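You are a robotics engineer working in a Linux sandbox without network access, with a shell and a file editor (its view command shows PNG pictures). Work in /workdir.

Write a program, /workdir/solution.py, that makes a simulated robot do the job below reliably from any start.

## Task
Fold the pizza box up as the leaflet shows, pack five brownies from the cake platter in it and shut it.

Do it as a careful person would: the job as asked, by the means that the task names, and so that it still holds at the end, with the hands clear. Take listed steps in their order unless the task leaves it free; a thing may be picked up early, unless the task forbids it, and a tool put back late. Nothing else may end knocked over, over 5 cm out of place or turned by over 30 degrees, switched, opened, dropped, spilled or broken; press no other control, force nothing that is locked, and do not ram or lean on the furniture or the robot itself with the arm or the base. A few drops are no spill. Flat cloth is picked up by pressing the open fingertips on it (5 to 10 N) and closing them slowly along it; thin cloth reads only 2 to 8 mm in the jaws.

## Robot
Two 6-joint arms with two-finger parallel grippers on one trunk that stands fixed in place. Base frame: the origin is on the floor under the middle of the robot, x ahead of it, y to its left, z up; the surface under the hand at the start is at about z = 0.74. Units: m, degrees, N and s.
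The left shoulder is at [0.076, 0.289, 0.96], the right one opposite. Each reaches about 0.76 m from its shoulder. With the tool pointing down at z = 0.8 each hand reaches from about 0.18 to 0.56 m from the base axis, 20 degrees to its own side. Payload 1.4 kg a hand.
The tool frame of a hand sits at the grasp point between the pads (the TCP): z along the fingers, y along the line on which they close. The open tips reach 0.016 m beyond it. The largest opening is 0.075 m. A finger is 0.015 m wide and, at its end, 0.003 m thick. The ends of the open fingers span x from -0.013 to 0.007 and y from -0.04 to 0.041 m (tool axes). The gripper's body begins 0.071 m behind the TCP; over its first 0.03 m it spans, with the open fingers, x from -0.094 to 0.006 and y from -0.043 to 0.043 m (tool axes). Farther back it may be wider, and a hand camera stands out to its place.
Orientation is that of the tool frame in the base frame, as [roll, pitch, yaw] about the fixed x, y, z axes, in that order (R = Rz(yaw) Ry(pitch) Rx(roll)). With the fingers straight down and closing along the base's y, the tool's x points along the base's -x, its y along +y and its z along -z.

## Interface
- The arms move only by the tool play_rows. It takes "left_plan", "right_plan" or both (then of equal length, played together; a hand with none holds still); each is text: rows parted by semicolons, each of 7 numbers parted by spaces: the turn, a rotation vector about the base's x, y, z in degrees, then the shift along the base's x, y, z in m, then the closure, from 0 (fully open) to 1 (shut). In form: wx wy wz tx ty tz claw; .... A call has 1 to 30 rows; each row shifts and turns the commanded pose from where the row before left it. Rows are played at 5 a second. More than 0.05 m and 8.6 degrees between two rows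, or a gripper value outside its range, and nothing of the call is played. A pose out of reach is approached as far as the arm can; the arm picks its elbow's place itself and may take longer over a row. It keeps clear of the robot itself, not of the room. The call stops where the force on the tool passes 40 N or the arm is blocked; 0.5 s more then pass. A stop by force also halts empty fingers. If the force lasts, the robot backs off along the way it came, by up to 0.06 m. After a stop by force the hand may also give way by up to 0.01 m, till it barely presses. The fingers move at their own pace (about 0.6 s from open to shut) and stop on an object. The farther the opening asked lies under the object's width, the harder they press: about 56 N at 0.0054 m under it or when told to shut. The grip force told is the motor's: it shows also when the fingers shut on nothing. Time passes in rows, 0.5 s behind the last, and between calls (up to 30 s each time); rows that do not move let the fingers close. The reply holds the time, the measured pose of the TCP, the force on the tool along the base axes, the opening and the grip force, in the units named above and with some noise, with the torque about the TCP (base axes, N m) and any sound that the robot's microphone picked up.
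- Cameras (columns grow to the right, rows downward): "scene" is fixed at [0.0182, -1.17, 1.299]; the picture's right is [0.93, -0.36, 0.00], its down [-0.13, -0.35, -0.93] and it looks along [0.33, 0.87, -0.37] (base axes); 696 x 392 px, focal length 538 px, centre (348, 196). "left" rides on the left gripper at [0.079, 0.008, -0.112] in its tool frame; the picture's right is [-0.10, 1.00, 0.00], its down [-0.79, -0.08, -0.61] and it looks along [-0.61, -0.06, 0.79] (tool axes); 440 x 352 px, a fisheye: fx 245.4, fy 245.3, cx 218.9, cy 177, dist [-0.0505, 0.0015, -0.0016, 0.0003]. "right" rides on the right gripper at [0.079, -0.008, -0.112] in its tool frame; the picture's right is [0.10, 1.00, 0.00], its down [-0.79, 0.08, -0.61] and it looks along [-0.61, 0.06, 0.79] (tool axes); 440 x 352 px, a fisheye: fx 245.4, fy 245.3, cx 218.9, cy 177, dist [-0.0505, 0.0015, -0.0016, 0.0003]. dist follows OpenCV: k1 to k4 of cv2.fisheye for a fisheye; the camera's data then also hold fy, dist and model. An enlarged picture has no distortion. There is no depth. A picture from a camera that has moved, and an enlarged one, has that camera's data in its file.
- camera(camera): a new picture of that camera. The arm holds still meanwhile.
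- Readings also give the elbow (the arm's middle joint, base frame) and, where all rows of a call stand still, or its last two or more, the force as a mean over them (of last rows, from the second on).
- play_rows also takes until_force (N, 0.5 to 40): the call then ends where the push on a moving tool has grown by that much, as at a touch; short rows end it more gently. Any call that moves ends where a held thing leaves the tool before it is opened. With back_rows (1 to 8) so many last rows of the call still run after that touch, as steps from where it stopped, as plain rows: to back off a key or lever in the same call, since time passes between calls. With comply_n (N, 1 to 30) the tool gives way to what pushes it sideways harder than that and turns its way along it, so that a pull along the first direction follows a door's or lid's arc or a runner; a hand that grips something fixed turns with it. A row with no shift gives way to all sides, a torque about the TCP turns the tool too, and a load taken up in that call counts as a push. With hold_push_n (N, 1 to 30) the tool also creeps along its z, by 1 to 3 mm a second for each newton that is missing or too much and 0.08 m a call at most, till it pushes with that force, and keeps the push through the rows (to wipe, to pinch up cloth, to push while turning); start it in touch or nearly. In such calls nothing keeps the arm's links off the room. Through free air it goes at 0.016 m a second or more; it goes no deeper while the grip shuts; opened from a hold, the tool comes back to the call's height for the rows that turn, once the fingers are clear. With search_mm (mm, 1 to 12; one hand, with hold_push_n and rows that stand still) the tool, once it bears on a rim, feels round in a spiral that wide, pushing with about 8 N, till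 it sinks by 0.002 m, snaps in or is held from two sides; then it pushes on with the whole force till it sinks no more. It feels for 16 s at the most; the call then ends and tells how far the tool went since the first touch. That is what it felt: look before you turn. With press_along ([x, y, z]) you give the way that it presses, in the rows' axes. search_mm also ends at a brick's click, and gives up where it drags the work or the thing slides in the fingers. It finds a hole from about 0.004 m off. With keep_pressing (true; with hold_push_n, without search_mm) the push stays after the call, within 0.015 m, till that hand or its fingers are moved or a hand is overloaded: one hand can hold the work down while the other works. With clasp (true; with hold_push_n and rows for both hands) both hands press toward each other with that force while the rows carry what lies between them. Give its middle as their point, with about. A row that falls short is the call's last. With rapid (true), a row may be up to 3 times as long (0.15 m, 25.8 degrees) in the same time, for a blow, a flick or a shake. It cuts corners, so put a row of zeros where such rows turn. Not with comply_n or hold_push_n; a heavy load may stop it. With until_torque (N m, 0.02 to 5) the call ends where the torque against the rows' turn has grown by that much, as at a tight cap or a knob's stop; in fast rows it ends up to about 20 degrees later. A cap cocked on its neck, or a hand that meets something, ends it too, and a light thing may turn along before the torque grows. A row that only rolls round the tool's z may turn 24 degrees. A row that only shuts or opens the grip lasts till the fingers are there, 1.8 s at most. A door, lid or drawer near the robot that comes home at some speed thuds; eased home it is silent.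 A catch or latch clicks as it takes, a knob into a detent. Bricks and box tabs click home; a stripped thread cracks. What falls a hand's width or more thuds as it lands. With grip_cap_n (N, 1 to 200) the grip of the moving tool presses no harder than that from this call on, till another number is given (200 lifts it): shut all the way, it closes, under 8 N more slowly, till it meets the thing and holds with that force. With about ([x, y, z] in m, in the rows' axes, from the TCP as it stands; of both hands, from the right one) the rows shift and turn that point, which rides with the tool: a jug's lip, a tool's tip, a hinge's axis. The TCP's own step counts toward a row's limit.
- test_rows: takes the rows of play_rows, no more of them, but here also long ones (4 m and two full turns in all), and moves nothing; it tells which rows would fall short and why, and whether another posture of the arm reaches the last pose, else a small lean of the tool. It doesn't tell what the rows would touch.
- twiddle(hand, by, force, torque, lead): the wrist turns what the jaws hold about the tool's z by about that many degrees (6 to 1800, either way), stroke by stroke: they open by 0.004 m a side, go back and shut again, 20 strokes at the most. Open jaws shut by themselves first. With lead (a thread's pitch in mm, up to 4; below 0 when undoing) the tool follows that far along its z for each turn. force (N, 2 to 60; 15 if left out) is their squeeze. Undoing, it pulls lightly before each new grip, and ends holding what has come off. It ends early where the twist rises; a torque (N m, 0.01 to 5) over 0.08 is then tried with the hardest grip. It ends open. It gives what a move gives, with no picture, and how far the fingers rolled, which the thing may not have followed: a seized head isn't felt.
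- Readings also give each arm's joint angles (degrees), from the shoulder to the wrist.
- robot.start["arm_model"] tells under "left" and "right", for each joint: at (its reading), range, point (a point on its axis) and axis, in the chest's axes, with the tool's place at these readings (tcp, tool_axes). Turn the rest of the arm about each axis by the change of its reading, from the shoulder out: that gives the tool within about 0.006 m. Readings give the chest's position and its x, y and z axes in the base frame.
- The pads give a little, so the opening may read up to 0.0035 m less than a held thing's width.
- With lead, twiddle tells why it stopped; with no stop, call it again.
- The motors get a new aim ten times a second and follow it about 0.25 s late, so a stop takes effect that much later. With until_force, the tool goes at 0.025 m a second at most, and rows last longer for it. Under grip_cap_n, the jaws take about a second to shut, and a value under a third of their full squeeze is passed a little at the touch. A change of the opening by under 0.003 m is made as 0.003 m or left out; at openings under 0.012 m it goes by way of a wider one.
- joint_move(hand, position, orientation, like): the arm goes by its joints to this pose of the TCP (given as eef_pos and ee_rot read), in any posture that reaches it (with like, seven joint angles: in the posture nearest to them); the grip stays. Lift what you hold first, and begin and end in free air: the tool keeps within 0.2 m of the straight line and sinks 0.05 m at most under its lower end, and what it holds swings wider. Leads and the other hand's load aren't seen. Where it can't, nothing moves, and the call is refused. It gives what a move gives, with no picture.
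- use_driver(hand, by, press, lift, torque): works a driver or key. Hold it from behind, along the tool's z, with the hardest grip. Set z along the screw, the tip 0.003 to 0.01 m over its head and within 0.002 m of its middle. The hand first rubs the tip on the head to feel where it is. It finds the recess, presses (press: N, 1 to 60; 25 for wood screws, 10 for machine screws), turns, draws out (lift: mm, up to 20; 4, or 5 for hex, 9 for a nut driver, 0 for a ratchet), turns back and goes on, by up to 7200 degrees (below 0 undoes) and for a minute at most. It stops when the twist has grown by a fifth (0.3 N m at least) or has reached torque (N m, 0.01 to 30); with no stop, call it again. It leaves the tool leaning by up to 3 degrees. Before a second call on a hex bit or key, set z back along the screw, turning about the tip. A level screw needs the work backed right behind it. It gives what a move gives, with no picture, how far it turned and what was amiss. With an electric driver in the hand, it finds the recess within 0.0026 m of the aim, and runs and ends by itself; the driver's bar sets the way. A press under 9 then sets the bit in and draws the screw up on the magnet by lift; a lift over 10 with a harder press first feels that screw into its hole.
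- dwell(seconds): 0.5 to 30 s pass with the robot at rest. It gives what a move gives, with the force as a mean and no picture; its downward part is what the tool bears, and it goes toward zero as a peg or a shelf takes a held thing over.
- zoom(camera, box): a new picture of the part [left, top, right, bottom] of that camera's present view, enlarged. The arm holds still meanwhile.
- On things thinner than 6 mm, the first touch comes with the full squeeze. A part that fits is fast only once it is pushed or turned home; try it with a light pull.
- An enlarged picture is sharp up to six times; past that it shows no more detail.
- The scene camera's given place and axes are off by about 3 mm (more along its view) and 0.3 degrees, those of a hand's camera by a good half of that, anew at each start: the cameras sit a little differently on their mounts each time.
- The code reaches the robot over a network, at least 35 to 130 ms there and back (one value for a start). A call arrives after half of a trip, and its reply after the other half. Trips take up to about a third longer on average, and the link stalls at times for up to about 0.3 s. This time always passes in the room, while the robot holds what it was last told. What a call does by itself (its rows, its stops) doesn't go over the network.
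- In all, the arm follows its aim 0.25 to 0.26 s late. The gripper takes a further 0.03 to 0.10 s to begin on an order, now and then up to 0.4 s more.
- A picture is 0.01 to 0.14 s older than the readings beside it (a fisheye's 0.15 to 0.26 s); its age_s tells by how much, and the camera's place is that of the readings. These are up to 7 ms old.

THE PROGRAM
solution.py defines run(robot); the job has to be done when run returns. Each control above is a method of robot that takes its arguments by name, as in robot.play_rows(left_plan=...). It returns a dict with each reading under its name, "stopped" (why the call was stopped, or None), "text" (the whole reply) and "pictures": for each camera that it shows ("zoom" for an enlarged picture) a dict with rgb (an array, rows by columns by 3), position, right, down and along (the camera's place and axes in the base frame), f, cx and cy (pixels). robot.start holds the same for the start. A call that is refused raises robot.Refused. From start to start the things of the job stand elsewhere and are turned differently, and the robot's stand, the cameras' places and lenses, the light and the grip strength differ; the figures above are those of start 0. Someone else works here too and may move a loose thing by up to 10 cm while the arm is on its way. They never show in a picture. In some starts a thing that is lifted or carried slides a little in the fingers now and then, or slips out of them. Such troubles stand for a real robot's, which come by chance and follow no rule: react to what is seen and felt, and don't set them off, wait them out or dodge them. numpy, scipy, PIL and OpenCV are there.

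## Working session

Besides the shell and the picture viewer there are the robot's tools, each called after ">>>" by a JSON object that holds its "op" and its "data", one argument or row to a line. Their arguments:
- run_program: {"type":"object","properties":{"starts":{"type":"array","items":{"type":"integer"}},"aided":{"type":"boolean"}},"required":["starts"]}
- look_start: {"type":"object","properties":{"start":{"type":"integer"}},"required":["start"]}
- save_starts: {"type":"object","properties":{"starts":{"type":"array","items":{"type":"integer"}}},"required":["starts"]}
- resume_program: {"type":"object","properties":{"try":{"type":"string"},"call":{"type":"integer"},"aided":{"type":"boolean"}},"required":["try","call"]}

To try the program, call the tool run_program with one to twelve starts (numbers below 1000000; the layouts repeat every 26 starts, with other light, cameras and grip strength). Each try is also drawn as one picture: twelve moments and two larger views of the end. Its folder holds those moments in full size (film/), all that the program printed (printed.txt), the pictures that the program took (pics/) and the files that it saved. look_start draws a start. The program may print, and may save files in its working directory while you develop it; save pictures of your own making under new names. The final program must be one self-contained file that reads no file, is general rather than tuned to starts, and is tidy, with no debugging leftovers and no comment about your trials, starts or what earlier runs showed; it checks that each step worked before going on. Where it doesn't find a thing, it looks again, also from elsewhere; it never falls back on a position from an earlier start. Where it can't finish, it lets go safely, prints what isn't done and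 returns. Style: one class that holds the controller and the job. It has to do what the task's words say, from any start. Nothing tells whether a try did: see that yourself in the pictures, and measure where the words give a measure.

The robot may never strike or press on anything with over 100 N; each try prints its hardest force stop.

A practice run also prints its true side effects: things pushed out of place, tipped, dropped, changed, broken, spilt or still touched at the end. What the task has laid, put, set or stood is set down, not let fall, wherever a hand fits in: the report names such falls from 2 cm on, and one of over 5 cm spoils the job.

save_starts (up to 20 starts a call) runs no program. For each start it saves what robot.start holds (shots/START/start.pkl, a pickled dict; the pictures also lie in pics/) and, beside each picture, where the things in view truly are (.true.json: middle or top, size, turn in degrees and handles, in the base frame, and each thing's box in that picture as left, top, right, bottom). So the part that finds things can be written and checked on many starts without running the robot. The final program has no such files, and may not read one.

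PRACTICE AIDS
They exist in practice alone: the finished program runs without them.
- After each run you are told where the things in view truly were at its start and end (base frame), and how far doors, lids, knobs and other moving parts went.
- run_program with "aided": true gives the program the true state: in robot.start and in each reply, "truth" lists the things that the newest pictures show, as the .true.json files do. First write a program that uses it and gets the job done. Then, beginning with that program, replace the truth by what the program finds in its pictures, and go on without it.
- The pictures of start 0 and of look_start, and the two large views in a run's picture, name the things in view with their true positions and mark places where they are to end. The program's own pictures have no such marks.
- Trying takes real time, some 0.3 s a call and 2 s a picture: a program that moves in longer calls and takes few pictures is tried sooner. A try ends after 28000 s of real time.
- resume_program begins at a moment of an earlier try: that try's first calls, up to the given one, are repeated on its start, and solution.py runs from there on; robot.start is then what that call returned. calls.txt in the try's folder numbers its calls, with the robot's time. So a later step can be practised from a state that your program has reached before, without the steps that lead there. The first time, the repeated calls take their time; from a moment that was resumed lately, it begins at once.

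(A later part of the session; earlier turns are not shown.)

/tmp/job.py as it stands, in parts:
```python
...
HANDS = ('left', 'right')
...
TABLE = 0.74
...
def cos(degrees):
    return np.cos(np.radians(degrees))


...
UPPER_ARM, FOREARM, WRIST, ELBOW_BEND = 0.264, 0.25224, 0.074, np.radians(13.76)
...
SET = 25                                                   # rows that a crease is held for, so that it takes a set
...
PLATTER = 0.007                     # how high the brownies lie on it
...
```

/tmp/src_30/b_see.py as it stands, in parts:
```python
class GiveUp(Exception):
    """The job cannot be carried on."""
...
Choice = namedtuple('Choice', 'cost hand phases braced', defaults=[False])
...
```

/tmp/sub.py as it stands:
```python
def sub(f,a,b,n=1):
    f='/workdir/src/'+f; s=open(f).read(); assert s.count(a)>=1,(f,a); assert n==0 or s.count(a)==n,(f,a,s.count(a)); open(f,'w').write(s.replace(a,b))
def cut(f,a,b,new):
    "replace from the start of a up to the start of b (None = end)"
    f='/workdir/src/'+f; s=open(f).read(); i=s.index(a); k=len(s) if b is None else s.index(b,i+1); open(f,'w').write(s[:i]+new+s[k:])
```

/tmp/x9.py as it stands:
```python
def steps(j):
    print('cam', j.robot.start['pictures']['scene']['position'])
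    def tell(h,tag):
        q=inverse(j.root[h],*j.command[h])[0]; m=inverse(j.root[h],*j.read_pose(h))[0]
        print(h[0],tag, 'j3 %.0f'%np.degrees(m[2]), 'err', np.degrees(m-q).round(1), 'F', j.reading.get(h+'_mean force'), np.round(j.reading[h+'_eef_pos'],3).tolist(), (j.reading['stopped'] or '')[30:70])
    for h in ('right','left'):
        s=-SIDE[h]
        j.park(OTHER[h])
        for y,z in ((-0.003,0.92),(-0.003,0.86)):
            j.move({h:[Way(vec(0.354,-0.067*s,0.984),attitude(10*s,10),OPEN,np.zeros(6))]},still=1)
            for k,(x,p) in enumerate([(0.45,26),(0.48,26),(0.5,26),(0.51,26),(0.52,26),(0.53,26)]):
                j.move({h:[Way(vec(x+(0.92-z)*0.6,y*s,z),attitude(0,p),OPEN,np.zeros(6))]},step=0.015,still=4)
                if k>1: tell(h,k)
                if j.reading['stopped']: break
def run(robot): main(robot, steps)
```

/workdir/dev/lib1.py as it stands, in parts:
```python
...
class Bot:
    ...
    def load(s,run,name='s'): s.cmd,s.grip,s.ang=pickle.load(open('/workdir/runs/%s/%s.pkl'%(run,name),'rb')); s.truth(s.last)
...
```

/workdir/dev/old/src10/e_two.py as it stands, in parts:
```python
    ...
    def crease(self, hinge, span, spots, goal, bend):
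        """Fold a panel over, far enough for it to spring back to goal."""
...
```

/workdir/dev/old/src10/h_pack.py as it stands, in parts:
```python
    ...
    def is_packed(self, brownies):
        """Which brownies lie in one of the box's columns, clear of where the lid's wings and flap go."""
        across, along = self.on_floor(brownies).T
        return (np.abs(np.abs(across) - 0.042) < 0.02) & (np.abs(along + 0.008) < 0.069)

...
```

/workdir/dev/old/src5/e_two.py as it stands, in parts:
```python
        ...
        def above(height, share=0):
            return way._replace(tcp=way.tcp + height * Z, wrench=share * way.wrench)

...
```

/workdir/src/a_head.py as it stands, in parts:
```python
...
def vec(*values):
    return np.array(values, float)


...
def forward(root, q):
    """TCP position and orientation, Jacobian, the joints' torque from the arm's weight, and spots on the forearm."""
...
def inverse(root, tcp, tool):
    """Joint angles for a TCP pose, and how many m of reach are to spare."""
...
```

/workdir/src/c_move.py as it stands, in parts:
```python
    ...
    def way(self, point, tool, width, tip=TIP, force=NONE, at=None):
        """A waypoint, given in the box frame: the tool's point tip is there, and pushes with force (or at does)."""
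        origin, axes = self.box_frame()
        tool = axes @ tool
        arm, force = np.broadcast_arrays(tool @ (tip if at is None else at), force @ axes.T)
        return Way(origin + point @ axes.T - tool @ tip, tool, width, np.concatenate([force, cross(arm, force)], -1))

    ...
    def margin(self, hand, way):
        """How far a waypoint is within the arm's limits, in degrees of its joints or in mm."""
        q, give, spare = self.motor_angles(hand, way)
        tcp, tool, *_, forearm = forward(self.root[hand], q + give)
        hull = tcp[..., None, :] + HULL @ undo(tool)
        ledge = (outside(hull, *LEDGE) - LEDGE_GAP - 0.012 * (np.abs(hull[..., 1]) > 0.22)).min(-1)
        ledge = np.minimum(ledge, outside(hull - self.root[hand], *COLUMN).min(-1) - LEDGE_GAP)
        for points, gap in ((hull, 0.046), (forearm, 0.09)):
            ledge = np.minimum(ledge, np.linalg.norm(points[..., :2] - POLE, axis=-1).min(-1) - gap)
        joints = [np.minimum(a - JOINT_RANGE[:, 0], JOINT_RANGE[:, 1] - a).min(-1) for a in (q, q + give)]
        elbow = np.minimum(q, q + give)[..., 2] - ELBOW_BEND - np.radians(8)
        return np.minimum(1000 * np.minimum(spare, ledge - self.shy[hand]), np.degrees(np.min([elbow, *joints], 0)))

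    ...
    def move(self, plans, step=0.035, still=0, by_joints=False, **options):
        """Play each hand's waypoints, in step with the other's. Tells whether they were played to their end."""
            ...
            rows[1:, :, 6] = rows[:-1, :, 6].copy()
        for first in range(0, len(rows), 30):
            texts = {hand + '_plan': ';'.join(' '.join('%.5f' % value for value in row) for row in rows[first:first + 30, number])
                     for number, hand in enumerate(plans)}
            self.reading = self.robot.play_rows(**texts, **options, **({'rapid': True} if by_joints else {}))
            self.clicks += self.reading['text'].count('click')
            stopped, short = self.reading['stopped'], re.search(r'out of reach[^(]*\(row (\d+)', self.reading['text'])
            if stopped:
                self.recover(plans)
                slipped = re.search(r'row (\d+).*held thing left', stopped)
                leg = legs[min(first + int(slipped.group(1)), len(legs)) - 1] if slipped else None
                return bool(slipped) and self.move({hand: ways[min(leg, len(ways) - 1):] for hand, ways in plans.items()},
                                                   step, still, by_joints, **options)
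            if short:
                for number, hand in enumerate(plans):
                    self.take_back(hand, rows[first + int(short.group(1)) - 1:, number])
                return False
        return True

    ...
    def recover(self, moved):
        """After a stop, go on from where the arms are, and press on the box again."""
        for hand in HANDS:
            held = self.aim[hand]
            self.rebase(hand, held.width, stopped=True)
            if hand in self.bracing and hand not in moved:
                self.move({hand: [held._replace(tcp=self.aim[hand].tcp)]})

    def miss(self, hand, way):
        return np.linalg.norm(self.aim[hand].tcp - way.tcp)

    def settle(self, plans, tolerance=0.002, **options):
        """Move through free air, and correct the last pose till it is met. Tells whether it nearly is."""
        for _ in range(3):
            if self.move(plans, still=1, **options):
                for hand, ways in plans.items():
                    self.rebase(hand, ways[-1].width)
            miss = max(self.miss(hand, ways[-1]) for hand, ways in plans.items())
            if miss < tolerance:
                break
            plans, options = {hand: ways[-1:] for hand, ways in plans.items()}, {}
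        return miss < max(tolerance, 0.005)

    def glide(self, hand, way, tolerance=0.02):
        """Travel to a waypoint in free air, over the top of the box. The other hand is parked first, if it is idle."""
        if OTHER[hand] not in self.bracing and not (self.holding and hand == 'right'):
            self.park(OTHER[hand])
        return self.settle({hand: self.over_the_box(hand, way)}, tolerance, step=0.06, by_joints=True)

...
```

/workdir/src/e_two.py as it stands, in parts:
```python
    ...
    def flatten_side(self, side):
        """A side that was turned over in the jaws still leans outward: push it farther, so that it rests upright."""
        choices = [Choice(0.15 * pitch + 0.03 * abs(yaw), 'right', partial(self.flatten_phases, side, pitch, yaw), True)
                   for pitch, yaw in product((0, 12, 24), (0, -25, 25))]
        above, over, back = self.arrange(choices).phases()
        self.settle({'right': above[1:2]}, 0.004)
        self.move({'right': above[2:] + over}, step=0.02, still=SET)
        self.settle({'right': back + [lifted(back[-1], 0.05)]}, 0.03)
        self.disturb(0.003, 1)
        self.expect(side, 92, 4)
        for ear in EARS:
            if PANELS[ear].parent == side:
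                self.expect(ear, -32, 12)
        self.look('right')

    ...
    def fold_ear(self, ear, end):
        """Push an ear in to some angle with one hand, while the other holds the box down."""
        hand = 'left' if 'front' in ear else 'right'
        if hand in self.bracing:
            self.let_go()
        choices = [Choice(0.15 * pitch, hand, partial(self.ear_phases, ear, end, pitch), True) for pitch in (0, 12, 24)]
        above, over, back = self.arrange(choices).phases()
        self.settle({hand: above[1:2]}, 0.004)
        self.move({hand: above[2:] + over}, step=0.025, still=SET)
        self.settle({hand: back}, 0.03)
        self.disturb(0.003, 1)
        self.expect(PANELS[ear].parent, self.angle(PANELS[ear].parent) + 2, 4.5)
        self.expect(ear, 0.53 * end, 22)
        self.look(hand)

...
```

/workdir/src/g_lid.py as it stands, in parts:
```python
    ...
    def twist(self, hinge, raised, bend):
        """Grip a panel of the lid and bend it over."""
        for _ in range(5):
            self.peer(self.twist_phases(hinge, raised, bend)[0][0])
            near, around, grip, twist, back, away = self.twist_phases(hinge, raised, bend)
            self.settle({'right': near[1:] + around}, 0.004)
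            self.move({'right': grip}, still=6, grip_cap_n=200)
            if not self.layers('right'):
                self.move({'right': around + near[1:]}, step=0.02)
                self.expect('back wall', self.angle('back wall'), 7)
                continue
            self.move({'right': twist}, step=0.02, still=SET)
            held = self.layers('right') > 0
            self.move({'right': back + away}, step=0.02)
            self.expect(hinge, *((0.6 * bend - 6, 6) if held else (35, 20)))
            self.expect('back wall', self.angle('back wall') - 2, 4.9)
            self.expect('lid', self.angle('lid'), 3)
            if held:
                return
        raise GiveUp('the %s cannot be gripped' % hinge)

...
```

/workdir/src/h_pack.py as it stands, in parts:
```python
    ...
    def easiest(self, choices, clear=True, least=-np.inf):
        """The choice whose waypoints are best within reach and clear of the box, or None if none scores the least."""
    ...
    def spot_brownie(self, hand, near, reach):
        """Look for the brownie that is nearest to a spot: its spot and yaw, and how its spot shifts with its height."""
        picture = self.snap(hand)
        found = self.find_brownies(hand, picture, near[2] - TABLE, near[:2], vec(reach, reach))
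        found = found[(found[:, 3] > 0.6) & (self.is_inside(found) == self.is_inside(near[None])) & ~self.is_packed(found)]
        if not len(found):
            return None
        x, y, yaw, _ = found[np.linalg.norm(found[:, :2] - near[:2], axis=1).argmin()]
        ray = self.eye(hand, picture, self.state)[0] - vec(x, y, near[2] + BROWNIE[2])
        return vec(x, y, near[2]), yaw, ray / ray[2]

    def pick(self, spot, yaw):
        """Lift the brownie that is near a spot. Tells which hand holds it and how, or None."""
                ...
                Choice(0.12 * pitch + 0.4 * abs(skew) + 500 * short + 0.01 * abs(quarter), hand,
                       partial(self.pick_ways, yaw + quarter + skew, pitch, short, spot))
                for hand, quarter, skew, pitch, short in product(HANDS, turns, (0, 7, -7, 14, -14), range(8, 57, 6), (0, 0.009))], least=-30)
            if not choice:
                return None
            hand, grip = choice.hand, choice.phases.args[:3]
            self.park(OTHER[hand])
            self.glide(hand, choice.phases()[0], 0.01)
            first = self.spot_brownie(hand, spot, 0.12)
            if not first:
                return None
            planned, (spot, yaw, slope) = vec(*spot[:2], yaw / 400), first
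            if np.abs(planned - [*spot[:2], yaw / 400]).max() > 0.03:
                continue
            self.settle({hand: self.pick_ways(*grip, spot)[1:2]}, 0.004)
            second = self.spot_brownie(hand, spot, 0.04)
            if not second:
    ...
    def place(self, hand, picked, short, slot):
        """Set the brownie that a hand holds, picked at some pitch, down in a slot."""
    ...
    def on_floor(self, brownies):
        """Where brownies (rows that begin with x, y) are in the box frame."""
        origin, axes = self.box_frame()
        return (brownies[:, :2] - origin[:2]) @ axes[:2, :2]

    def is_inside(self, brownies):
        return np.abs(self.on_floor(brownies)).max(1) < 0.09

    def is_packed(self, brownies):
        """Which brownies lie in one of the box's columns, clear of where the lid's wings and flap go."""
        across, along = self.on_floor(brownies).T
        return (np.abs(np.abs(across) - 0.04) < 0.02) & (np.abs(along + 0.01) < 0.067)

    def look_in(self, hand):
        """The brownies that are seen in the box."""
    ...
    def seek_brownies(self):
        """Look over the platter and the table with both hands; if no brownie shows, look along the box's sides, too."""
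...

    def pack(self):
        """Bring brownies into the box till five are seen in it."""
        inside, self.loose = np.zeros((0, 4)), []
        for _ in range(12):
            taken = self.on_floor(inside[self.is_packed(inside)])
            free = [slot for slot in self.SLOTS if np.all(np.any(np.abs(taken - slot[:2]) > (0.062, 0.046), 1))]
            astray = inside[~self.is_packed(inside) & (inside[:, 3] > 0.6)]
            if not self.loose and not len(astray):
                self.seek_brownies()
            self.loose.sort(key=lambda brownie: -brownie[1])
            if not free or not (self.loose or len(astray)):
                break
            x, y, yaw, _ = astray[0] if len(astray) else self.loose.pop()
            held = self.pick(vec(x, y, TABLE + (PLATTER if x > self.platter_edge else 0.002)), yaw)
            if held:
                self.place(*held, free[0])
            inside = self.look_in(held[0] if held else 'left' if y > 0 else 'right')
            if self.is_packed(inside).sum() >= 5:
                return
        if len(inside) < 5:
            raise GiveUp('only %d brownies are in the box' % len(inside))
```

```bash
cd /workdir; cat src/a_head.py > /tmp/ah.py; python3 - <<'E'
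import pickle,sys,numpy as np
sys.path.insert(0,'/tmp')
from ah import *
np.set_printoptions(precision=2,suppress=True,linewidth=200)
root=vec(0.06,-0.3,0.96)
for run,ns in (('100_start90',(5,6,7,12,13)),('100_start38',(6,7,12)),('099_start90',(16,17)),('098_start64',(279,280)),('098_start90',(268,269))):
    T=pickle.load(open('/workdir/runs/%s/trace.pkl'%run,'rb'))
    for n,name,k,r in T:
        if n in ns:
            tool=Rotation.from_euler('xyz',r['right_ee_rot'],degrees=True).as_matrix()
            q=inverse(root,np.array(r['right_eef_pos']),tool)[0]
            J=forward(root,q)[2]
            print(run,n,np.degrees(q).round(0),'F',r['right_contact_force'],'M',r['right_ft_torque'],'tau',J.T@np.r_[r['right_contact_force'],r['right_ft_torque']], r.get('right_mean force'))
E
grep -n "def steps\|def run" /tmp/x9.py
```

```text
100_start90 5 [36. 51. 46. 61. 15. 33.] F [-1.8, -1.6, -1.7] M [0.0, -0.02, -0.06] tau [-0.23  0.95  1.    0.64  0.06 -0.02] [-2.88, -1.77, -0.96]
100_start90 6 [36. 55. 39. 65. 15. 33.] F [-2.2, -1.9, -1.0] M [0.05, -0.02, -0.05] tau [-0.25  0.59  0.82  0.7   0.04 -0.02] [-2.89, -2.09, -0.84]
100_start90 7 [35. 59. 35. 63. 15. 32.] F [-12.1, -8.5, -6.0] M [0.12, -0.18, -0.02] tau [-0.33  3.89  4.53  3.64  0.03 -0.31] [-6.84, -4.95, -3.25]
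100_start90 12 [34. 59. 40. 57. 14. 31.] F [-3.1, -2.4, -0.6] M [0.01, -0.02, 0.0] tau [-0.22  0.62  1.01  0.94  0.07 -0.1 ] [-3.02, -1.94, -0.61]
100_start90 13 [33. 64. 35. 60. 14. 31.] F [-14.1, -9.4, -4.5] M [0.02, -0.08, 0.02] tau [-0.36  4.13  5.01  4.19  0.07 -0.42] [-8.28, -5.57, -2.09]
100_start38 6 [36. 55. 38. 65. 15. 33.] F [-2.7, -1.8, -0.7] M [-0.02, -0.02, 0.01] tau [ 0.    0.49  0.83  0.8   0.02 -0.1 ] [-2.77, -1.86, -0.79]
100_start38 7 [35. 60. 35. 62. 15. 32.] F [-13.0, -9.7, -5.5] M [0.13, -0.23, 0.0] tau [-0.61  3.68  4.6   3.9   0.14 -0.37] [-7.69, -5.32, -3.32]
100_start38 12 [34. 60. 38. 58. 14. 31.] F [-3.1, -2.2, -0.8] M [0.01, -0.04, -0.04] tau [-0.16  0.7   1.02  0.91  0.06 -0.06] [-3.22, -2.16, -0.51]
099_start90 16 [38. 45. 53. 66. 12. 37.] F [-1.1, -0.9, -0.4] M [0.01, -0.02, 0.02] tau [-0.01  0.21  0.4   0.34  0.   -0.06] [-2.03, -2.02, -0.58]
099_start90 17 [35. 59. 29. 65. 15. 32.] F [-3.0, -2.4, -1.2] M [0.08, -0.11, -0.03] tau [-0.25  0.61  0.87  0.84  0.07 -0.05] [-1.38, -0.75, -0.66]
098_start64 279 [ 29.  33.  86.  33. -46.  48.] F [0.8, 0.2, -0.5] M [0.12, 0.07, 0.06] tau [-0.15  0.22 -0.02 -0.1  -0.01  0.01] [1.49, 0.78, 0.25]
098_start64 280 [ 69.   8. 117.   4.  25. -66.] F [0.2, -1.2, 0.9] M [0.09, 0.38, -0.02] tau [-0.4  -0.36 -0.05  0.07  0.    0.24] None
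098_start90 268 [ 70.   8. 118.   3.  26. -67.] F [1.3, -0.3, 2.6] M [0.12, 0.44, -0.2] tau [-0.76 -1.05 -1.   -0.37  0.21  0.3 ] None
098_start90 269 [ 70.   7. 123.  -2.  26. -68.] F [-0.1, -2.2, 0.5] M [0.18, 0.29, -0.08] tau [-0.6  -0.31  0.25  0.14  0.17  0.32] [2.0, 0.0, 0.95]
1:def steps(j):
15:def run(robot): main(robot, steps)
```

```bash
cd /workdir; rm -rf /tmp/src_31; cp -r src /tmp/src_31; grep -n "shy" src/*.py | cut -c1-200; sed -n 1,40p src/b_see.py; cat /tmp/sub.py
```

```text
src/b_see.py:42:        self.lag, self.shy = {hand: np.zeros(6) for hand in HANDS}, dict.fromkeys(HANDS, 0.003)
src/c_move.py:68:        return np.minimum(1000 * np.minimum(spare, ledge - self.shy[hand]), np.degrees(np.min([elbow, *joints], 0)))
src/c_move.py:152:        self.shy[hand] = min(self.shy[hand] + 0.001 * bool(told and 'meet the robot' in told.group(1)), 0.006)


class GiveUp(Exception):
    """The job cannot be carried on."""


Way = namedtuple('Way', 'tcp tool width wrench')                # a waypoint: true pose, opening, push on the world
# One way to do a step: phases() gives lists of waypoints, and braced tells that the other hand holds the box down.
Choice = namedtuple('Choice', 'cost hand phases braced', defaults=[False])


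def stack(ways):
    return Way(*map(np.array, zip(*ways)))


def between(start, end, share):
    """The waypoint at this share of the straight way from one to another."""
    tcp, width, wrench = (start[k] + share * (end[k] - start[k]) for k in (0, 2, 3))
    return Way(tcp, spin(share * rotvec_of(end.tool @ start.tool.T)) @ start.tool, width, wrench)


def gripping(way):
    return way._replace(width=0)


def lifted(way, height):
    """The same pose, so much higher and touching nothing."""
    return way._replace(tcp=way.tcp + height * Z, wrench=0 * way.wrench)


class PizzaBoxJob:
    """Estimates where the box and the hands truly are, moves the soft arms, and does the job."""

    def __init__(self, robot):
        self.robot, self.reading = robot, robot.start
        self.root = {hand: vec(0.06, y, 0) + robot.start['chest position'] for hand, y in zip(HANDS, (0.3, -0.3))}
        self.state = np.zeros(TILT + 1)
        self.state[BOX] = 0.4, 0, 0
        self.spread = np.diag(np.r_[ARM_SPREAD, ARM_SPREAD, 0.2, 0.2, 0.5, [0.003] * len(HINGES), WOBBLE_SPREAD, 0] ** 2)
        self.sighted, self.loose, self.clicks, self.holding = set(), [], 0, False
def sub(f,a,b,n=1):
    f='/workdir/src/'+f; s=open(f).read(); assert s.count(a)>=1,(f,a); assert n==0 or s.count(a)==n,(f,a,s.count(a)); open(f,'w').write(s.replace(a,b))
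def cut(f,a,b,new):
    "replace from the start of a up to the start of b (None = end)"
    f='/workdir/src/'+f; s=open(f).read(); i=s.index(a); k=len(s) if b is None else s.index(b,i+1); open(f,'w').write(s[:i]+new+s[k:])
```

```bash
cd /workdir; python3 - <<'E'
exec(open('/tmp/sub.py').read())
sub('h_pack.py'," & ~self.is_packed(found)]","]")
sub('h_pack.py',"""        for _ in range(3):
            turns = (0,) if spot[0] > self.platter_edge else (0, 90, -90)
            choice = self.easiest([
                Choice(0.12 * pitch + 0.4 * abs(skew) + 500 * short + 0.01 * abs(quarter), hand,
                       partial(self.pick_ways, yaw + quarter + skew, pitch, short, spot))
""","""        boxed = self.is_inside(spot[None])[0]              # in the box, its neighbours lie along Y
        for _ in range(3):
            turns = (0,) if spot[0] > self.platter_edge else (0, 90, -90)
            choice = self.easiest([
                Choice(0.12 * pitch + 0.4 * abs(skew) + 500 * short + 0.01 * abs(quarter) + 8 * boxed * abs(cos(yaw + quarter)), hand,
                       partial(self.pick_ways, yaw + quarter + skew, pitch, short, spot))
""")
sub('h_pack.py',"first = self.spot_brownie(hand, spot, 0.12)","first = self.spot_brownie(hand, spot, 0.03 if boxed else 0.12)")
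sub('h_pack.py',"(np.abs(along + 0.01) < 0.067)","(np.abs(along + 0.008) < 0.069)")
cut('h_pack.py',"    def pack(self):",None,'''    def pack(self):
        """Bring brownies into the box till five are seen in it. Those that land out of line are moved, a few times."""
        inside, self.loose, tidied = np.zeros((0, 4)), [], 0
        for _ in range(18):
            taken = self.on_floor(inside[self.is_packed(inside) | (tidied > 3)])
            free = [slot for slot in self.SLOTS if np.all(np.any(np.abs(taken - slot[:2]) > (0.062, 0.046), 1))]
            astray = inside[~self.is_packed(inside) & (inside[:, 3] > 0.6) & (tidied <= 3)]
            if len(taken) >= 5:
                return
            if not self.loose and not len(astray):
                self.seek_brownies()
            self.loose.sort(key=lambda brownie: -brownie[1])
            if not free or not (self.loose or len(astray)):
                break
            x, y, yaw, _ = astray[0] if len(astray) else self.loose.pop()
            tidied += len(astray) > 0
            held = self.pick(vec(x, y, TABLE + (PLATTER if x > self.platter_edge else 0.002)), yaw)
            if held:
                self.place(*held, free[0])
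            inside = self.look_in(held[0] if held else 'left' if y > 0 else 'right')
        if len(inside) < 5:
            raise GiveUp('only %d brownies are in the box' % len(inside))
''')
# crease
sub('c_move.py',"    def glide(self, hand, way","""    def crease(self, hand, ways, step):
        \"\"\"Bend a panel along waypoints and keep it bent till its crease has set, also if the arm is stopped on the way.\"\"\"
        for _ in range(2):
            if self.move({hand: ways}, step, SET):
                return
            ways = ways[np.argmin([self.miss(hand, way) for way in ways]):]
        self.move({hand: [self.aim[hand]]}, still=SET)

    def glide(self, hand, way""")
sub('g_lid.py',"self.move({'right': twist}, step=0.02, still=SET)","self.crease('right', twist, 0.02)")
sub('e_two.py',"self.move({'right': above[2:] + over}, step=0.02, still=SET)","self.crease('right', above[2:] + over, 0.02)")
sub('e_two.py',"self.move({hand: above[2:] + over}, step=0.025, still=SET)","self.crease(hand, above[2:] + over, 0.025)")
# elbow
sub('b_see.py',"        self.lag, self.shy = {hand: np.zeros(6) for hand in HANDS}, dict.fromkeys(HANDS, 0.003)\n","        self.lag, self.shy = {hand: np.zeros(6) for hand in HANDS}, dict.fromkeys(HANDS, 0.003)\n        self.least_bend = dict.fromkeys(HANDS, 8)\n")
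sub('c_move.py',"- ELBOW_BEND - np.radians(8)","- ELBOW_BEND - np.radians(self.least_bend[hand])")
sub('c_move.py',"""                self.recover(plans)
""","""                self.recover(plans)
                for hand in plans:                         # an arm that stalls in free air, stretched out, is kept more bent
                    if by_joints and 'blocked;' in stopped and self.joints[hand][2] < 1:
                        self.least_bend[hand] = 18
""")
E
sed -n 40,50p src/b_see.py; dev/mk.sh /tmp/e.py; time python3 /tmp/l6.py; grep -c . /tmp/rep/l1.txt; grep -h "stopped\|out of reach" /tmp/rep/l1.txt /tmp/rep/l4.txt | cut -c1-200 | head
```

```text
        self.sighted, self.loose, self.clicks, self.holding = set(), [], 0, False
        self.table_edge = self.platter_edge = None
        self.lag, self.shy = {hand: np.zeros(6) for hand in HANDS}, dict.fromkeys(HANDS, 0.003)
        self.least_bend = dict.fromkeys(HANDS, 8)
        self.aim, self.command, self.joints, self.gain, self.bracing = {}, {}, {}, {}, set()
        for hand in HANDS:
            self.rebase(hand, self.width(hand), stopped=True)

    # ------------------------------------------------------------ where things are

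    def width(self, hand):
FW90 WT88 IW92 BW89 L91 FL89 fS91 fFE90 fBE89 fW95 nS91 nFE90 nBE89 nW95 t452 real44
FW90 WT88 IW92 BW89 L91 FL88 fS91 fFE90 fBE92 fW95 nS91 nFE90 nBE91 nW94 t406 real38
249
#8 t13 crease:846 B370,0,0.0 fBE=131 |r 53,-81,31 w0.0 g42 F-1,-1,-2  right hand out of reach, approached as far as the arm can: row 10 (row 10: it would meet the other arm; short by 0.003 m and 1.0 d
#9 t14 crease:846 fBE=138 |r 55,-79,31 w0.0 g42 F-2,-2,1  right hand out of reach, approached as far as the arm can: row 1 (row 1: it would meet the other arm; short by 0.001 m and 0.0 degrees)
#10 t15 crease:849 fBE=145 |r 57,-76,31 w0.0 g42 F-4,-0,-0  right hand out of reach, approached as far as the arm can: row 1 (row 1: it would meet the other arm; short by 0.004 m and 1.0 degrees)
#11 t16 fold_ear:1279  |r 59,-77,31 w0.0 g42 F-1,-3,2  right hand out of reach, approached as far as the arm can: row 1 (row 1: it would meet the other arm; short by 0.019 m and 5.0 degrees)
#17 t23 crease:846 fBE=130 |r 55,-82,31 w0.0 g42 F-1,-0,1  right hand out of reach, approached as far as the arm can: row 10 (row 10: it would meet the other arm; short by 0.003 m and 1.0 degrees)
#18 t23 crease:846 fBE=137 |r 57,-80,31 w0.0 g42 F-1,-3,2  right hand out of reach, approached as far as the arm can: row 1 (row 1: it would meet the other arm; short by 0.002 m and 0.0 degrees)
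#19 t24 crease:849 fBE=141 |r 58,-78,31 w0.0 g42 F-1,-1,2  right hand out of reach, approached as far as the arm can: row 1 (row 1: it would meet the other arm; short by 0.012 m and 3.0 degrees)
#20 t25 fold_ear:1279  |r 58,-77,31 w0.0 g42 F-0,0,4  right hand out of reach, approached as far as the arm can: row 1 (row 1: it would meet the other arm; short by 0.007 m and 2.0 degrees)
#26 t32 crease:846 fBE=130 |r 53,-82,31 w0.0 g42 F-2,-2,-0  right hand out of reach, approached as far as the arm can: row 10 (row 10: it would meet the other arm; short by 0.003 m and 1.0 degrees)
#27 t33 crease:846 fBE=139 |r 57,-78,31 w0.0 g42 F-2,-1,1  right hand out of reach, approached as far as the arm can: row 1 (row 1: it would meet the other arm; short by 0.001 m and 0.0 degrees)
real	0m45.283s
user	1m22.459s
sys	0m0.244s
```

```bash
cd /workdir; for r in 095 096 097 098; do grep -H "out of reach\|stopped in" runs/${r}_start*/log.txt | grep "fold_ear\|flatten_s\| twist:" | sed -E 's/\|.*(stopped|(right|left) hand out)/ \1/' | cut -c6-230; done | head -40
```

```text
096_start65/log.txt:#283 t582 twist:1539 FL=-7 fW=93 |r 87,-286,187 w24.8 g0 F0,1,1  ight hand out of reach, approached as far as the arm can: row 18 (row 18: joint 4 at its end (1 is at the shoulder); short by 0.028 m and 1.
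097_start61/log.txt:#231 t494 twist:1539 B363,307,-22.0 tilt15 fW=94 FL=-8 L=29 |r 81,-266,157 w25.1 g0 F0,2,2  ight hand out of reach, approached as far as the arm can: row 16 (row 16: joint 4 at its end (1 is at the shoulde
097_start64/log.txt:#231 t491 twist:1539 B376,314,-19.0 tilt13 fW=86 L=34 FL=-3 |r 100,-218,155 w24.8 g0 F-0,1,0  hand out of reach, approached as far as the arm can: row 14 (row 14: the arm can't take that pose from this pos
097_start77/log.txt:#239 t528 twist:1539 B361,298,-22.0 tilt14 FL=-7 fW=93 |r 88,-294,204 w25.0 g0 F0,-1,0  ight hand out of reach, approached as far as the arm can: row 18 (row 18: joint 4 at its end (1 is at the shoulder); 
098_start88/log.txt:#295 t623 twist:1536   right hand out of reach, approached as far as the arm can: row 1 (row 1: joint 4 at its end (1 is at the shoulder); short by 0.005 m and 2.0 degrees)
098_start88/log.txt:#298 t630 twist:1539   right hand out of reach, approached as far as the arm can: row 8 (row 8: joint 4 at its end (1 is at the shoulder); short by 0.011 m and 0.0 degrees)
098_start88/log.txt:#303 t634 twist:1536   right hand out of reach, approached as far as the arm can: row 1 (row 1: joint 4 at its end (1 is at the shoulder); short by 0.006 m and 1.0 degrees)
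098_start88/log.txt:#307 t642 twist:1539   right hand out of reach, approached as far as the arm can: row 8 (row 8: joint 4 at its end (1 is at the shoulder); short by 0.022 m and 0.0 degrees)
098_start88/log.txt:#312 t646 twist:1536   right hand out of reach, approached as far as the arm can: row 1 (row 1: joint 4 at its end (1 is at the shoulder); short by 0.016 m and 1.0 degrees)
098_start88/log.txt:#316 t654 twist:1539   right hand out of reach, approached as far as the arm can: row 7 (row 7: joint 4 at its end (1 is at the shoulder); short by 0.007 m and 0.0 degrees)
```

>>> {"op": "run_program", "data": {
  "starts": [64,77,88,79,91,92,93,94,95,96,97,98],
  "aided": true
}}

```text
start 64: the program ran to its end; ended at 990 s after 493 calls; force stops 8, the hardest at 46 N; side effects: brownie was dropped, not set down; brownie was let fall 8 cm into its place; picture: runs/101_start64/film.png
truly, at the start (base frame, m): pizza box middle [0.377, 0.054, 0.741], turned -174.0 degrees; brownie middle [0.566, 0.21, 0.757], turned -87.0 degrees; pizza box inside top [0.377, 0.052, 0.743], turned -174.0 degrees; brownie middle [0.564, 0.133, 0.757], turned -92.0 degrees; brownie middle [0.566, -0.022, 0.757], turned -88.0 degrees; brownie middle [0.565, -0.1, 0.757], turned -87.0 degrees; brownie middle [0.565, 0.055, 0.757], turned -91.0 degrees; pizza box wall top middle [0.361, 0.209, 0.741], turned to -0.0 degrees (shut 90.0, open 0.0); pizza box inner wall middle [0.358, 0.238, 0.741], turned to 0.0 degrees (shut 90.0, open 0.0); pizza box front wall middle [0.364, 0.181, 0.741], turned to -0.0 degrees (shut 90.0, open 0.0); pizza box right back ear middle [0.268, -0.084, 0.741], turned to 0.0 degrees (shut 90.0, open 0.0); pizza box back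 wall middle [0.389, -0.073, 0.741], turned to -0.0 degrees (shut 90.0, open 0.0); pizza box right front ear middle [0.243, 0.169, 0.741], turned to -0.0 degrees (shut 90.0, open 0.0); pizza box right lid wing middle [0.29, -0.209, 0.741], turned to 0.0 degrees (shut 90.0, open 0.0); pizza box lid middle [0.401, -0.194, 0.741], turned to 0.0 degrees (shut 90.0, open 0.0); pizza box left front ear middle [0.485, 0.193, 0.741], turned to -0.0 degrees (shut 90.0, open 0.0)
truly, at the end (base frame, m): pizza box inside top [0.37, 0.152, 0.743], turned -179.0 degrees; pizza box wall top middle [0.368, 0.252, 0.793], turned to 85.7 degrees (shut 90.0, open 0.0); pizza box front wall middle [0.368, 0.255, 0.767], turned to 89.5 degrees (shut 90.0, open 0.0); pizza box inner wall middle [0.368, 0.248, 0.768], turned to 93.4 degrees (shut 90.0, open 0.0); pizza box lid flap middle [0.368, 0.243, 0.765], turned to 85.7 degrees (shut 90.0, open 0.0); pizza box lid middle [0.37, 0.146, 0.789], turned to 94.1 degrees (shut 90.0, open 0.0); pizza box right side middle [0.273, 0.152, 0.767], turned to 90.0 degrees (shut 90.0, open 0.0); pizza box right lid wing middle [0.279, 0.148, 0.769], turned to 92.9 degrees (shut 90.0, open 0.0); pizza box left side middle [0.466, 0.155, 0.767], turned to 90.6 degrees (shut 90.0, open 0.0); folded teal t-shirt middle [0.665, -0.279, 0.771], turned -89.0 degrees; yellow t-shirt middle [0.673, 0.509, 0.773], its own corners (two of the hem, then the upper outer ends) [[0.658, 0.466, 0.741], [0.653, 0.52, 0.741], [0.654, 0.608, 0.741], [0.725, 0.464, 0.741]], the middle of its top edge [0.675, 0.539, 0.797], 19% lying open; folded blue t-shirt middle [0.675, -0.275, 0.75], turned -91.0 degrees
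truly, parts that move: pizza box wall top turns from 90 (shut) to 0 (open) degrees: -0 at the start, -0 to 89.2 on the way, 85.7 at the end; pizza box inner wall turns from 90 (shut) to 0 (open) degrees: 0 at the start, 0 to 138.8 on the way, 93.4 at the end; pizza box front wall turns from 90 (shut) to 0 (open) degrees: -0 at the start, -0.1 to 90.7 on the way, 89.5 at the end; pizza box right back ear turns from 90 (shut) to 0 (open) degrees: 0 at the start, -76.4 to 172 on the way, 101.7 at the end; pizza box back wall turns from 90 (shut) to 0 (open) degrees: -0 at the start, -0.7 to 90.9 on the way, 87.8 at the end; pizza box right front ear turns from 90 (shut) to 0 (open) degrees: -0 at the start, -76.5 to 133.8 on the way, 89.6 at the end; pizza box right lid wing turns from 90 (shut) to 0 (open) degrees: 0 at the start, 0 to 158 on the way, 92.9 at the end; pizza box lid turns from 90 (shut) to 0 (open) degrees: 0 at the start, -2.1 to 94.1 on the way, 94.1 at the end
stage1 #17 t24; stage2 #95 t183; stage3 #135 t260; stage4 #177 t348; roll #219 t445; stage5 #237 t485; stage6 #323 t704; stage7 #464 t921; stage8 #491 t986; MARK stop #491 t986 WT=86 IW=93 FW=90 nBE=102 BW=88 nFE=90 nW=93 L=94 fFE=90 nS=90 FL=86 fS=91 fW=95 fBE=103; MARK end #493 t990 WT=86 IW=93 FW=90 nBE=102 BW=88 nFE=90 nW=93 L=94 fFE=90 nS=90 FL=86 fS=91 fW=95 fBE=103;

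start 77: the program ran to its end; ended at 930 s after 438 calls; force stops 11, the hardest at 49 N; side effects: none; picture: runs/101_start77/film.png
truly, at the start (base frame, m): pizza box middle [0.44, -0.189, 0.741], turned -170.0 degrees; brownie middle [0.666, -0.222, 0.757], turned -88.0 degrees; pizza box inside top [0.44, -0.19, 0.743], turned -170.0 degrees; brownie middle [0.665, -0.3, 0.757], turned -87.0 degrees; brownie middle [0.665, -0.145, 0.757], turned -91.0 degrees; brownie middle [0.666, 0.01, 0.757], turned -87.0 degrees; brownie middle [0.664, -0.067, 0.757], turned -92.0 degrees; pizza box right side middle [0.32, -0.211, 0.741], turned to 0.0 degrees (shut 90.0, open 0.0); pizza box right back ear middle [0.343, -0.335, 0.741], turned to 0.0 degrees (shut 90.0, open 0.0); pizza box right front ear middle [0.297, -0.085, 0.741], turned to -0.0 degrees (shut 90.0, open 0.0); pizza box back wall middle [0.463, -0.314, 0.741], turned to -0.0 degrees (shut 90.0, open 0.0); pizza box front wall middle [0.417, -0.063, 0.741], turned to -0.0 degrees (shut 90.0, open 0.0); pizza box wall top middle [0.412, -0.035, 0.741], turned to -0.0 degrees (shut 90.0, open 0.0); pizza box right lid wing middle [0.375, -0.457, 0.741], turned to 0.0 degrees (shut 90.0, open 0.0); pizza box inner wall middle [0.407, -0.007, 0.741], turned to 0.0 degrees (shut 90.0, open 0.0); pizza box left side middle [0.56, -0.167, 0.741], turned to 0.0 degrees (shut 90.0, open 0.0)
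truly, at the end (base frame, m): pizza box wall top middle [0.371, 0.242, 0.793], turned to 82.9 degrees (shut 90.0, open 0.0); pizza box front wall middle [0.371, 0.245, 0.767], turned to 89.5 degrees (shut 90.0, open 0.0); pizza box inner wall middle [0.371, 0.238, 0.768], turned to 96.3 degrees (shut 90.0, open 0.0); pizza box lid flap middle [0.371, 0.233, 0.765], turned to 85.8 degrees (shut 90.0, open 0.0); pizza box lid middle [0.37, 0.136, 0.789], turned to 94.0 degrees (shut 90.0, open 0.0); pizza box right side middle [0.273, 0.144, 0.767], turned to 89.8 degrees (shut 90.0, open 0.0); pizza box right lid wing middle [0.279, 0.14, 0.769], turned to 92.4 degrees (shut 90.0, open 0.0); pizza box left side middle [0.466, 0.142, 0.767], turned to 90.4 degrees (shut 90.0, open 0.0)
truly, parts that move: pizza box right side turns from 90 (shut) to 0 (open) degrees: 0 at the start, 0 to 160.8 on the way, 89.8 at the end; pizza box right back ear turns from 90 (shut) to 0 (open) degrees: 0 at the start, -77.8 to 172 on the way, 92 at the end; pizza box right front ear turns from 90 (shut) to 0 (open) degrees: -0 at the start, -77.8 to 140.2 on the way, 89.6 at the end; pizza box back wall turns from 90 (shut) to 0 (open) degrees: -0 at the start, -0.1 to 90.8 on the way, 90.8 at the end; pizza box front wall turns from 90 (shut) to 0 (open) degrees: -0 at the start, -0.1 to 90.7 on the way, 89.5 at the end; pizza box wall top turns from 90 (shut) to 0 (open) degrees: -0 at the start, -0.4 to 89.7 on the way, 82.9 at the end; pizza box right lid wing turns from 90 (shut) to 0 (open) degrees: 0 at the start, 0 to 156.8 on the way, 92.4 at the end; pizza box inner wall turns from 90 (shut) to 0 (open) degrees: 0 at the start, 0 to 139.2 on the way, 96.3 at the end
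stage1 #17 t22; stage2 #87 t180; stage3 #105 t220; stage4 #139 t294; roll #177 t392; stage5 #219 t477; stage6 #301 t690; stage7 #409 t864; stage8 #436 t926; MARK stop #436 t926 nS=90 nBE=92 nFE=90 BW=91 FW=90 WT=83 nW=92 IW=96 fS=90 L=94 FL=86 fW=93 fBE=98 fFE=90; MARK end #438 t930 nS=90 nBE=92 nFE=90 BW=91 FW=90 WT=83 nW=92 IW=96 fS=90 L=94 FL=86 fW=93 fBE=98 fFE=90;

start 88: the program ran to its end; ended at 1097 s after 523 calls; force stops 4, the hardest at 48 N; side effects: none; picture: runs/101_start88/film.png
truly, at the start (base frame, m): pizza box middle [0.449, 0.012, 0.741], turned -172.0 degrees; brownie middle [0.664, 0.083, 0.757], turned -92.0 degrees; pizza box inside top [0.45, 0.01, 0.743], turned -172.0 degrees; brownie middle [0.666, 0.16, 0.757], turned -87.0 degrees; brownie middle [0.666, -0.072, 0.757], turned -88.0 degrees; brownie middle [0.665, -0.15, 0.757], turned -87.0 degrees; brownie middle [0.665, 0.005, 0.757], turned -91.0 degrees; pizza box right back ear middle [0.347, -0.131, 0.741], turned to 0.0 degrees (shut 90.0, open 0.0); pizza box right side middle [0.328, -0.006, 0.741], turned to 0.0 degrees (shut 90.0, open 0.0); pizza box right front ear middle [0.31, 0.12, 0.741], turned to -0.0 degrees (shut 90.0, open 0.0); pizza box back wall middle [0.467, -0.114, 0.741], turned to -0.0 degrees (shut 90.0, open 0.0); pizza box wall top middle [0.427, 0.166, 0.741], turned to -0.0 degrees (shut 90.0, open 0.0); pizza box right lid wing middle [0.374, -0.255, 0.741], turned to 0.0 degrees (shut 90.0, open 0.0); pizza box inner wall middle [0.423, 0.194, 0.741], turned to 0.0 degrees (shut 90.0, open 0.0); pizza box front wall middle [0.431, 0.138, 0.741], turned to -0.0 degrees (shut 90.0, open 0.0); pizza box lid middle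 [0.485, -0.235, 0.741], turned to 0.0 degrees (shut 90.0, open 0.0)
truly, at the end (base frame, m): pizza box middle [0.383, 0.272, 0.741], turned -169.0 degrees; brownie middle [0.433, 0.236, 0.753], turned 17.0 degrees; pizza box inside top [0.384, 0.27, 0.743], turned -169.0 degrees; brownie middle [0.344, 0.221, 0.753], turned 9.0 degrees; brownie middle [0.421, 0.283, 0.753], turned -164.0 degrees; brownie middle [0.339, 0.269, 0.753], turned -171.0 degrees; brownie middle [0.411, 0.33, 0.753], turned -164.0 degrees; pizza box wall top middle [0.364, 0.369, 0.793], turned to 76.2 degrees (shut 90.0, open 0.0); pizza box front wall middle [0.364, 0.372, 0.767], turned to 89.6 degrees (shut 90.0, open 0.0); pizza box inner wall middle [0.365, 0.365, 0.769], turned to 102.8 degrees (shut 90.0, open 0.0); pizza box right side middle [0.288, 0.253, 0.767], turned to 88.6 degrees (shut 90.0, open 0.0); pizza box lid flap middle [0.404, 0.167, 0.984], turned to 43.2 degrees (shut 90.0, open 0.0); pizza box left side middle [0.478, 0.29, 0.767], turned to 90.0 degrees (shut 90.0, open 0.0); pizza box right lid wing middle [0.313, 0.146, 0.876], turned to 86.6 degrees (shut 90.0, open 0.0); pizza box lid middle [0.408, 0.144, 0.874], turned to 49.4 degrees (shut 90.0, open 0.0); pizza box left lid wing middle [0.494, 0.182, 0.876], turned to 92.3 degrees (shut 90.0, open 0.0)
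truly, parts that move: pizza box right back ear turns from 90 (shut) to 0 (open) degrees: 0 at the start, -77.4 to 172 on the way, 102.6 at the end; pizza box right side turns from 90 (shut) to 0 (open) degrees: 0 at the start, 0 to 160.6 on the way, 88.6 at the end; pizza box right front ear turns from 90 (shut) to 0 (open) degrees: -0 at the start, -77.5 to 132 on the way, 89.6 at the end; pizza box back wall turns from 90 (shut) to 0 (open) degrees: -0 at the start, -0.2 to 90.9 on the way, 53.9 at the end; pizza box wall top turns from 90 (shut) to 0 (open) degrees: -0 at the start, -0.1 to 88.5 on the way, 76.2 at the end; pizza box right lid wing turns from 90 (shut) to 0 (open) degrees: 0 at the start, 0 to 157.3 on the way, 86.6 at the end; pizza box inner wall turns from 90 (shut) to 0 (open) degrees: 0 at the start, 0 to 139.1 on the way, 102.8 at the end; pizza box front wall turns from 90 (shut) to 0 (open) degrees: -0 at the start, -0.1 to 90.8 on the way, 89.6 at the end
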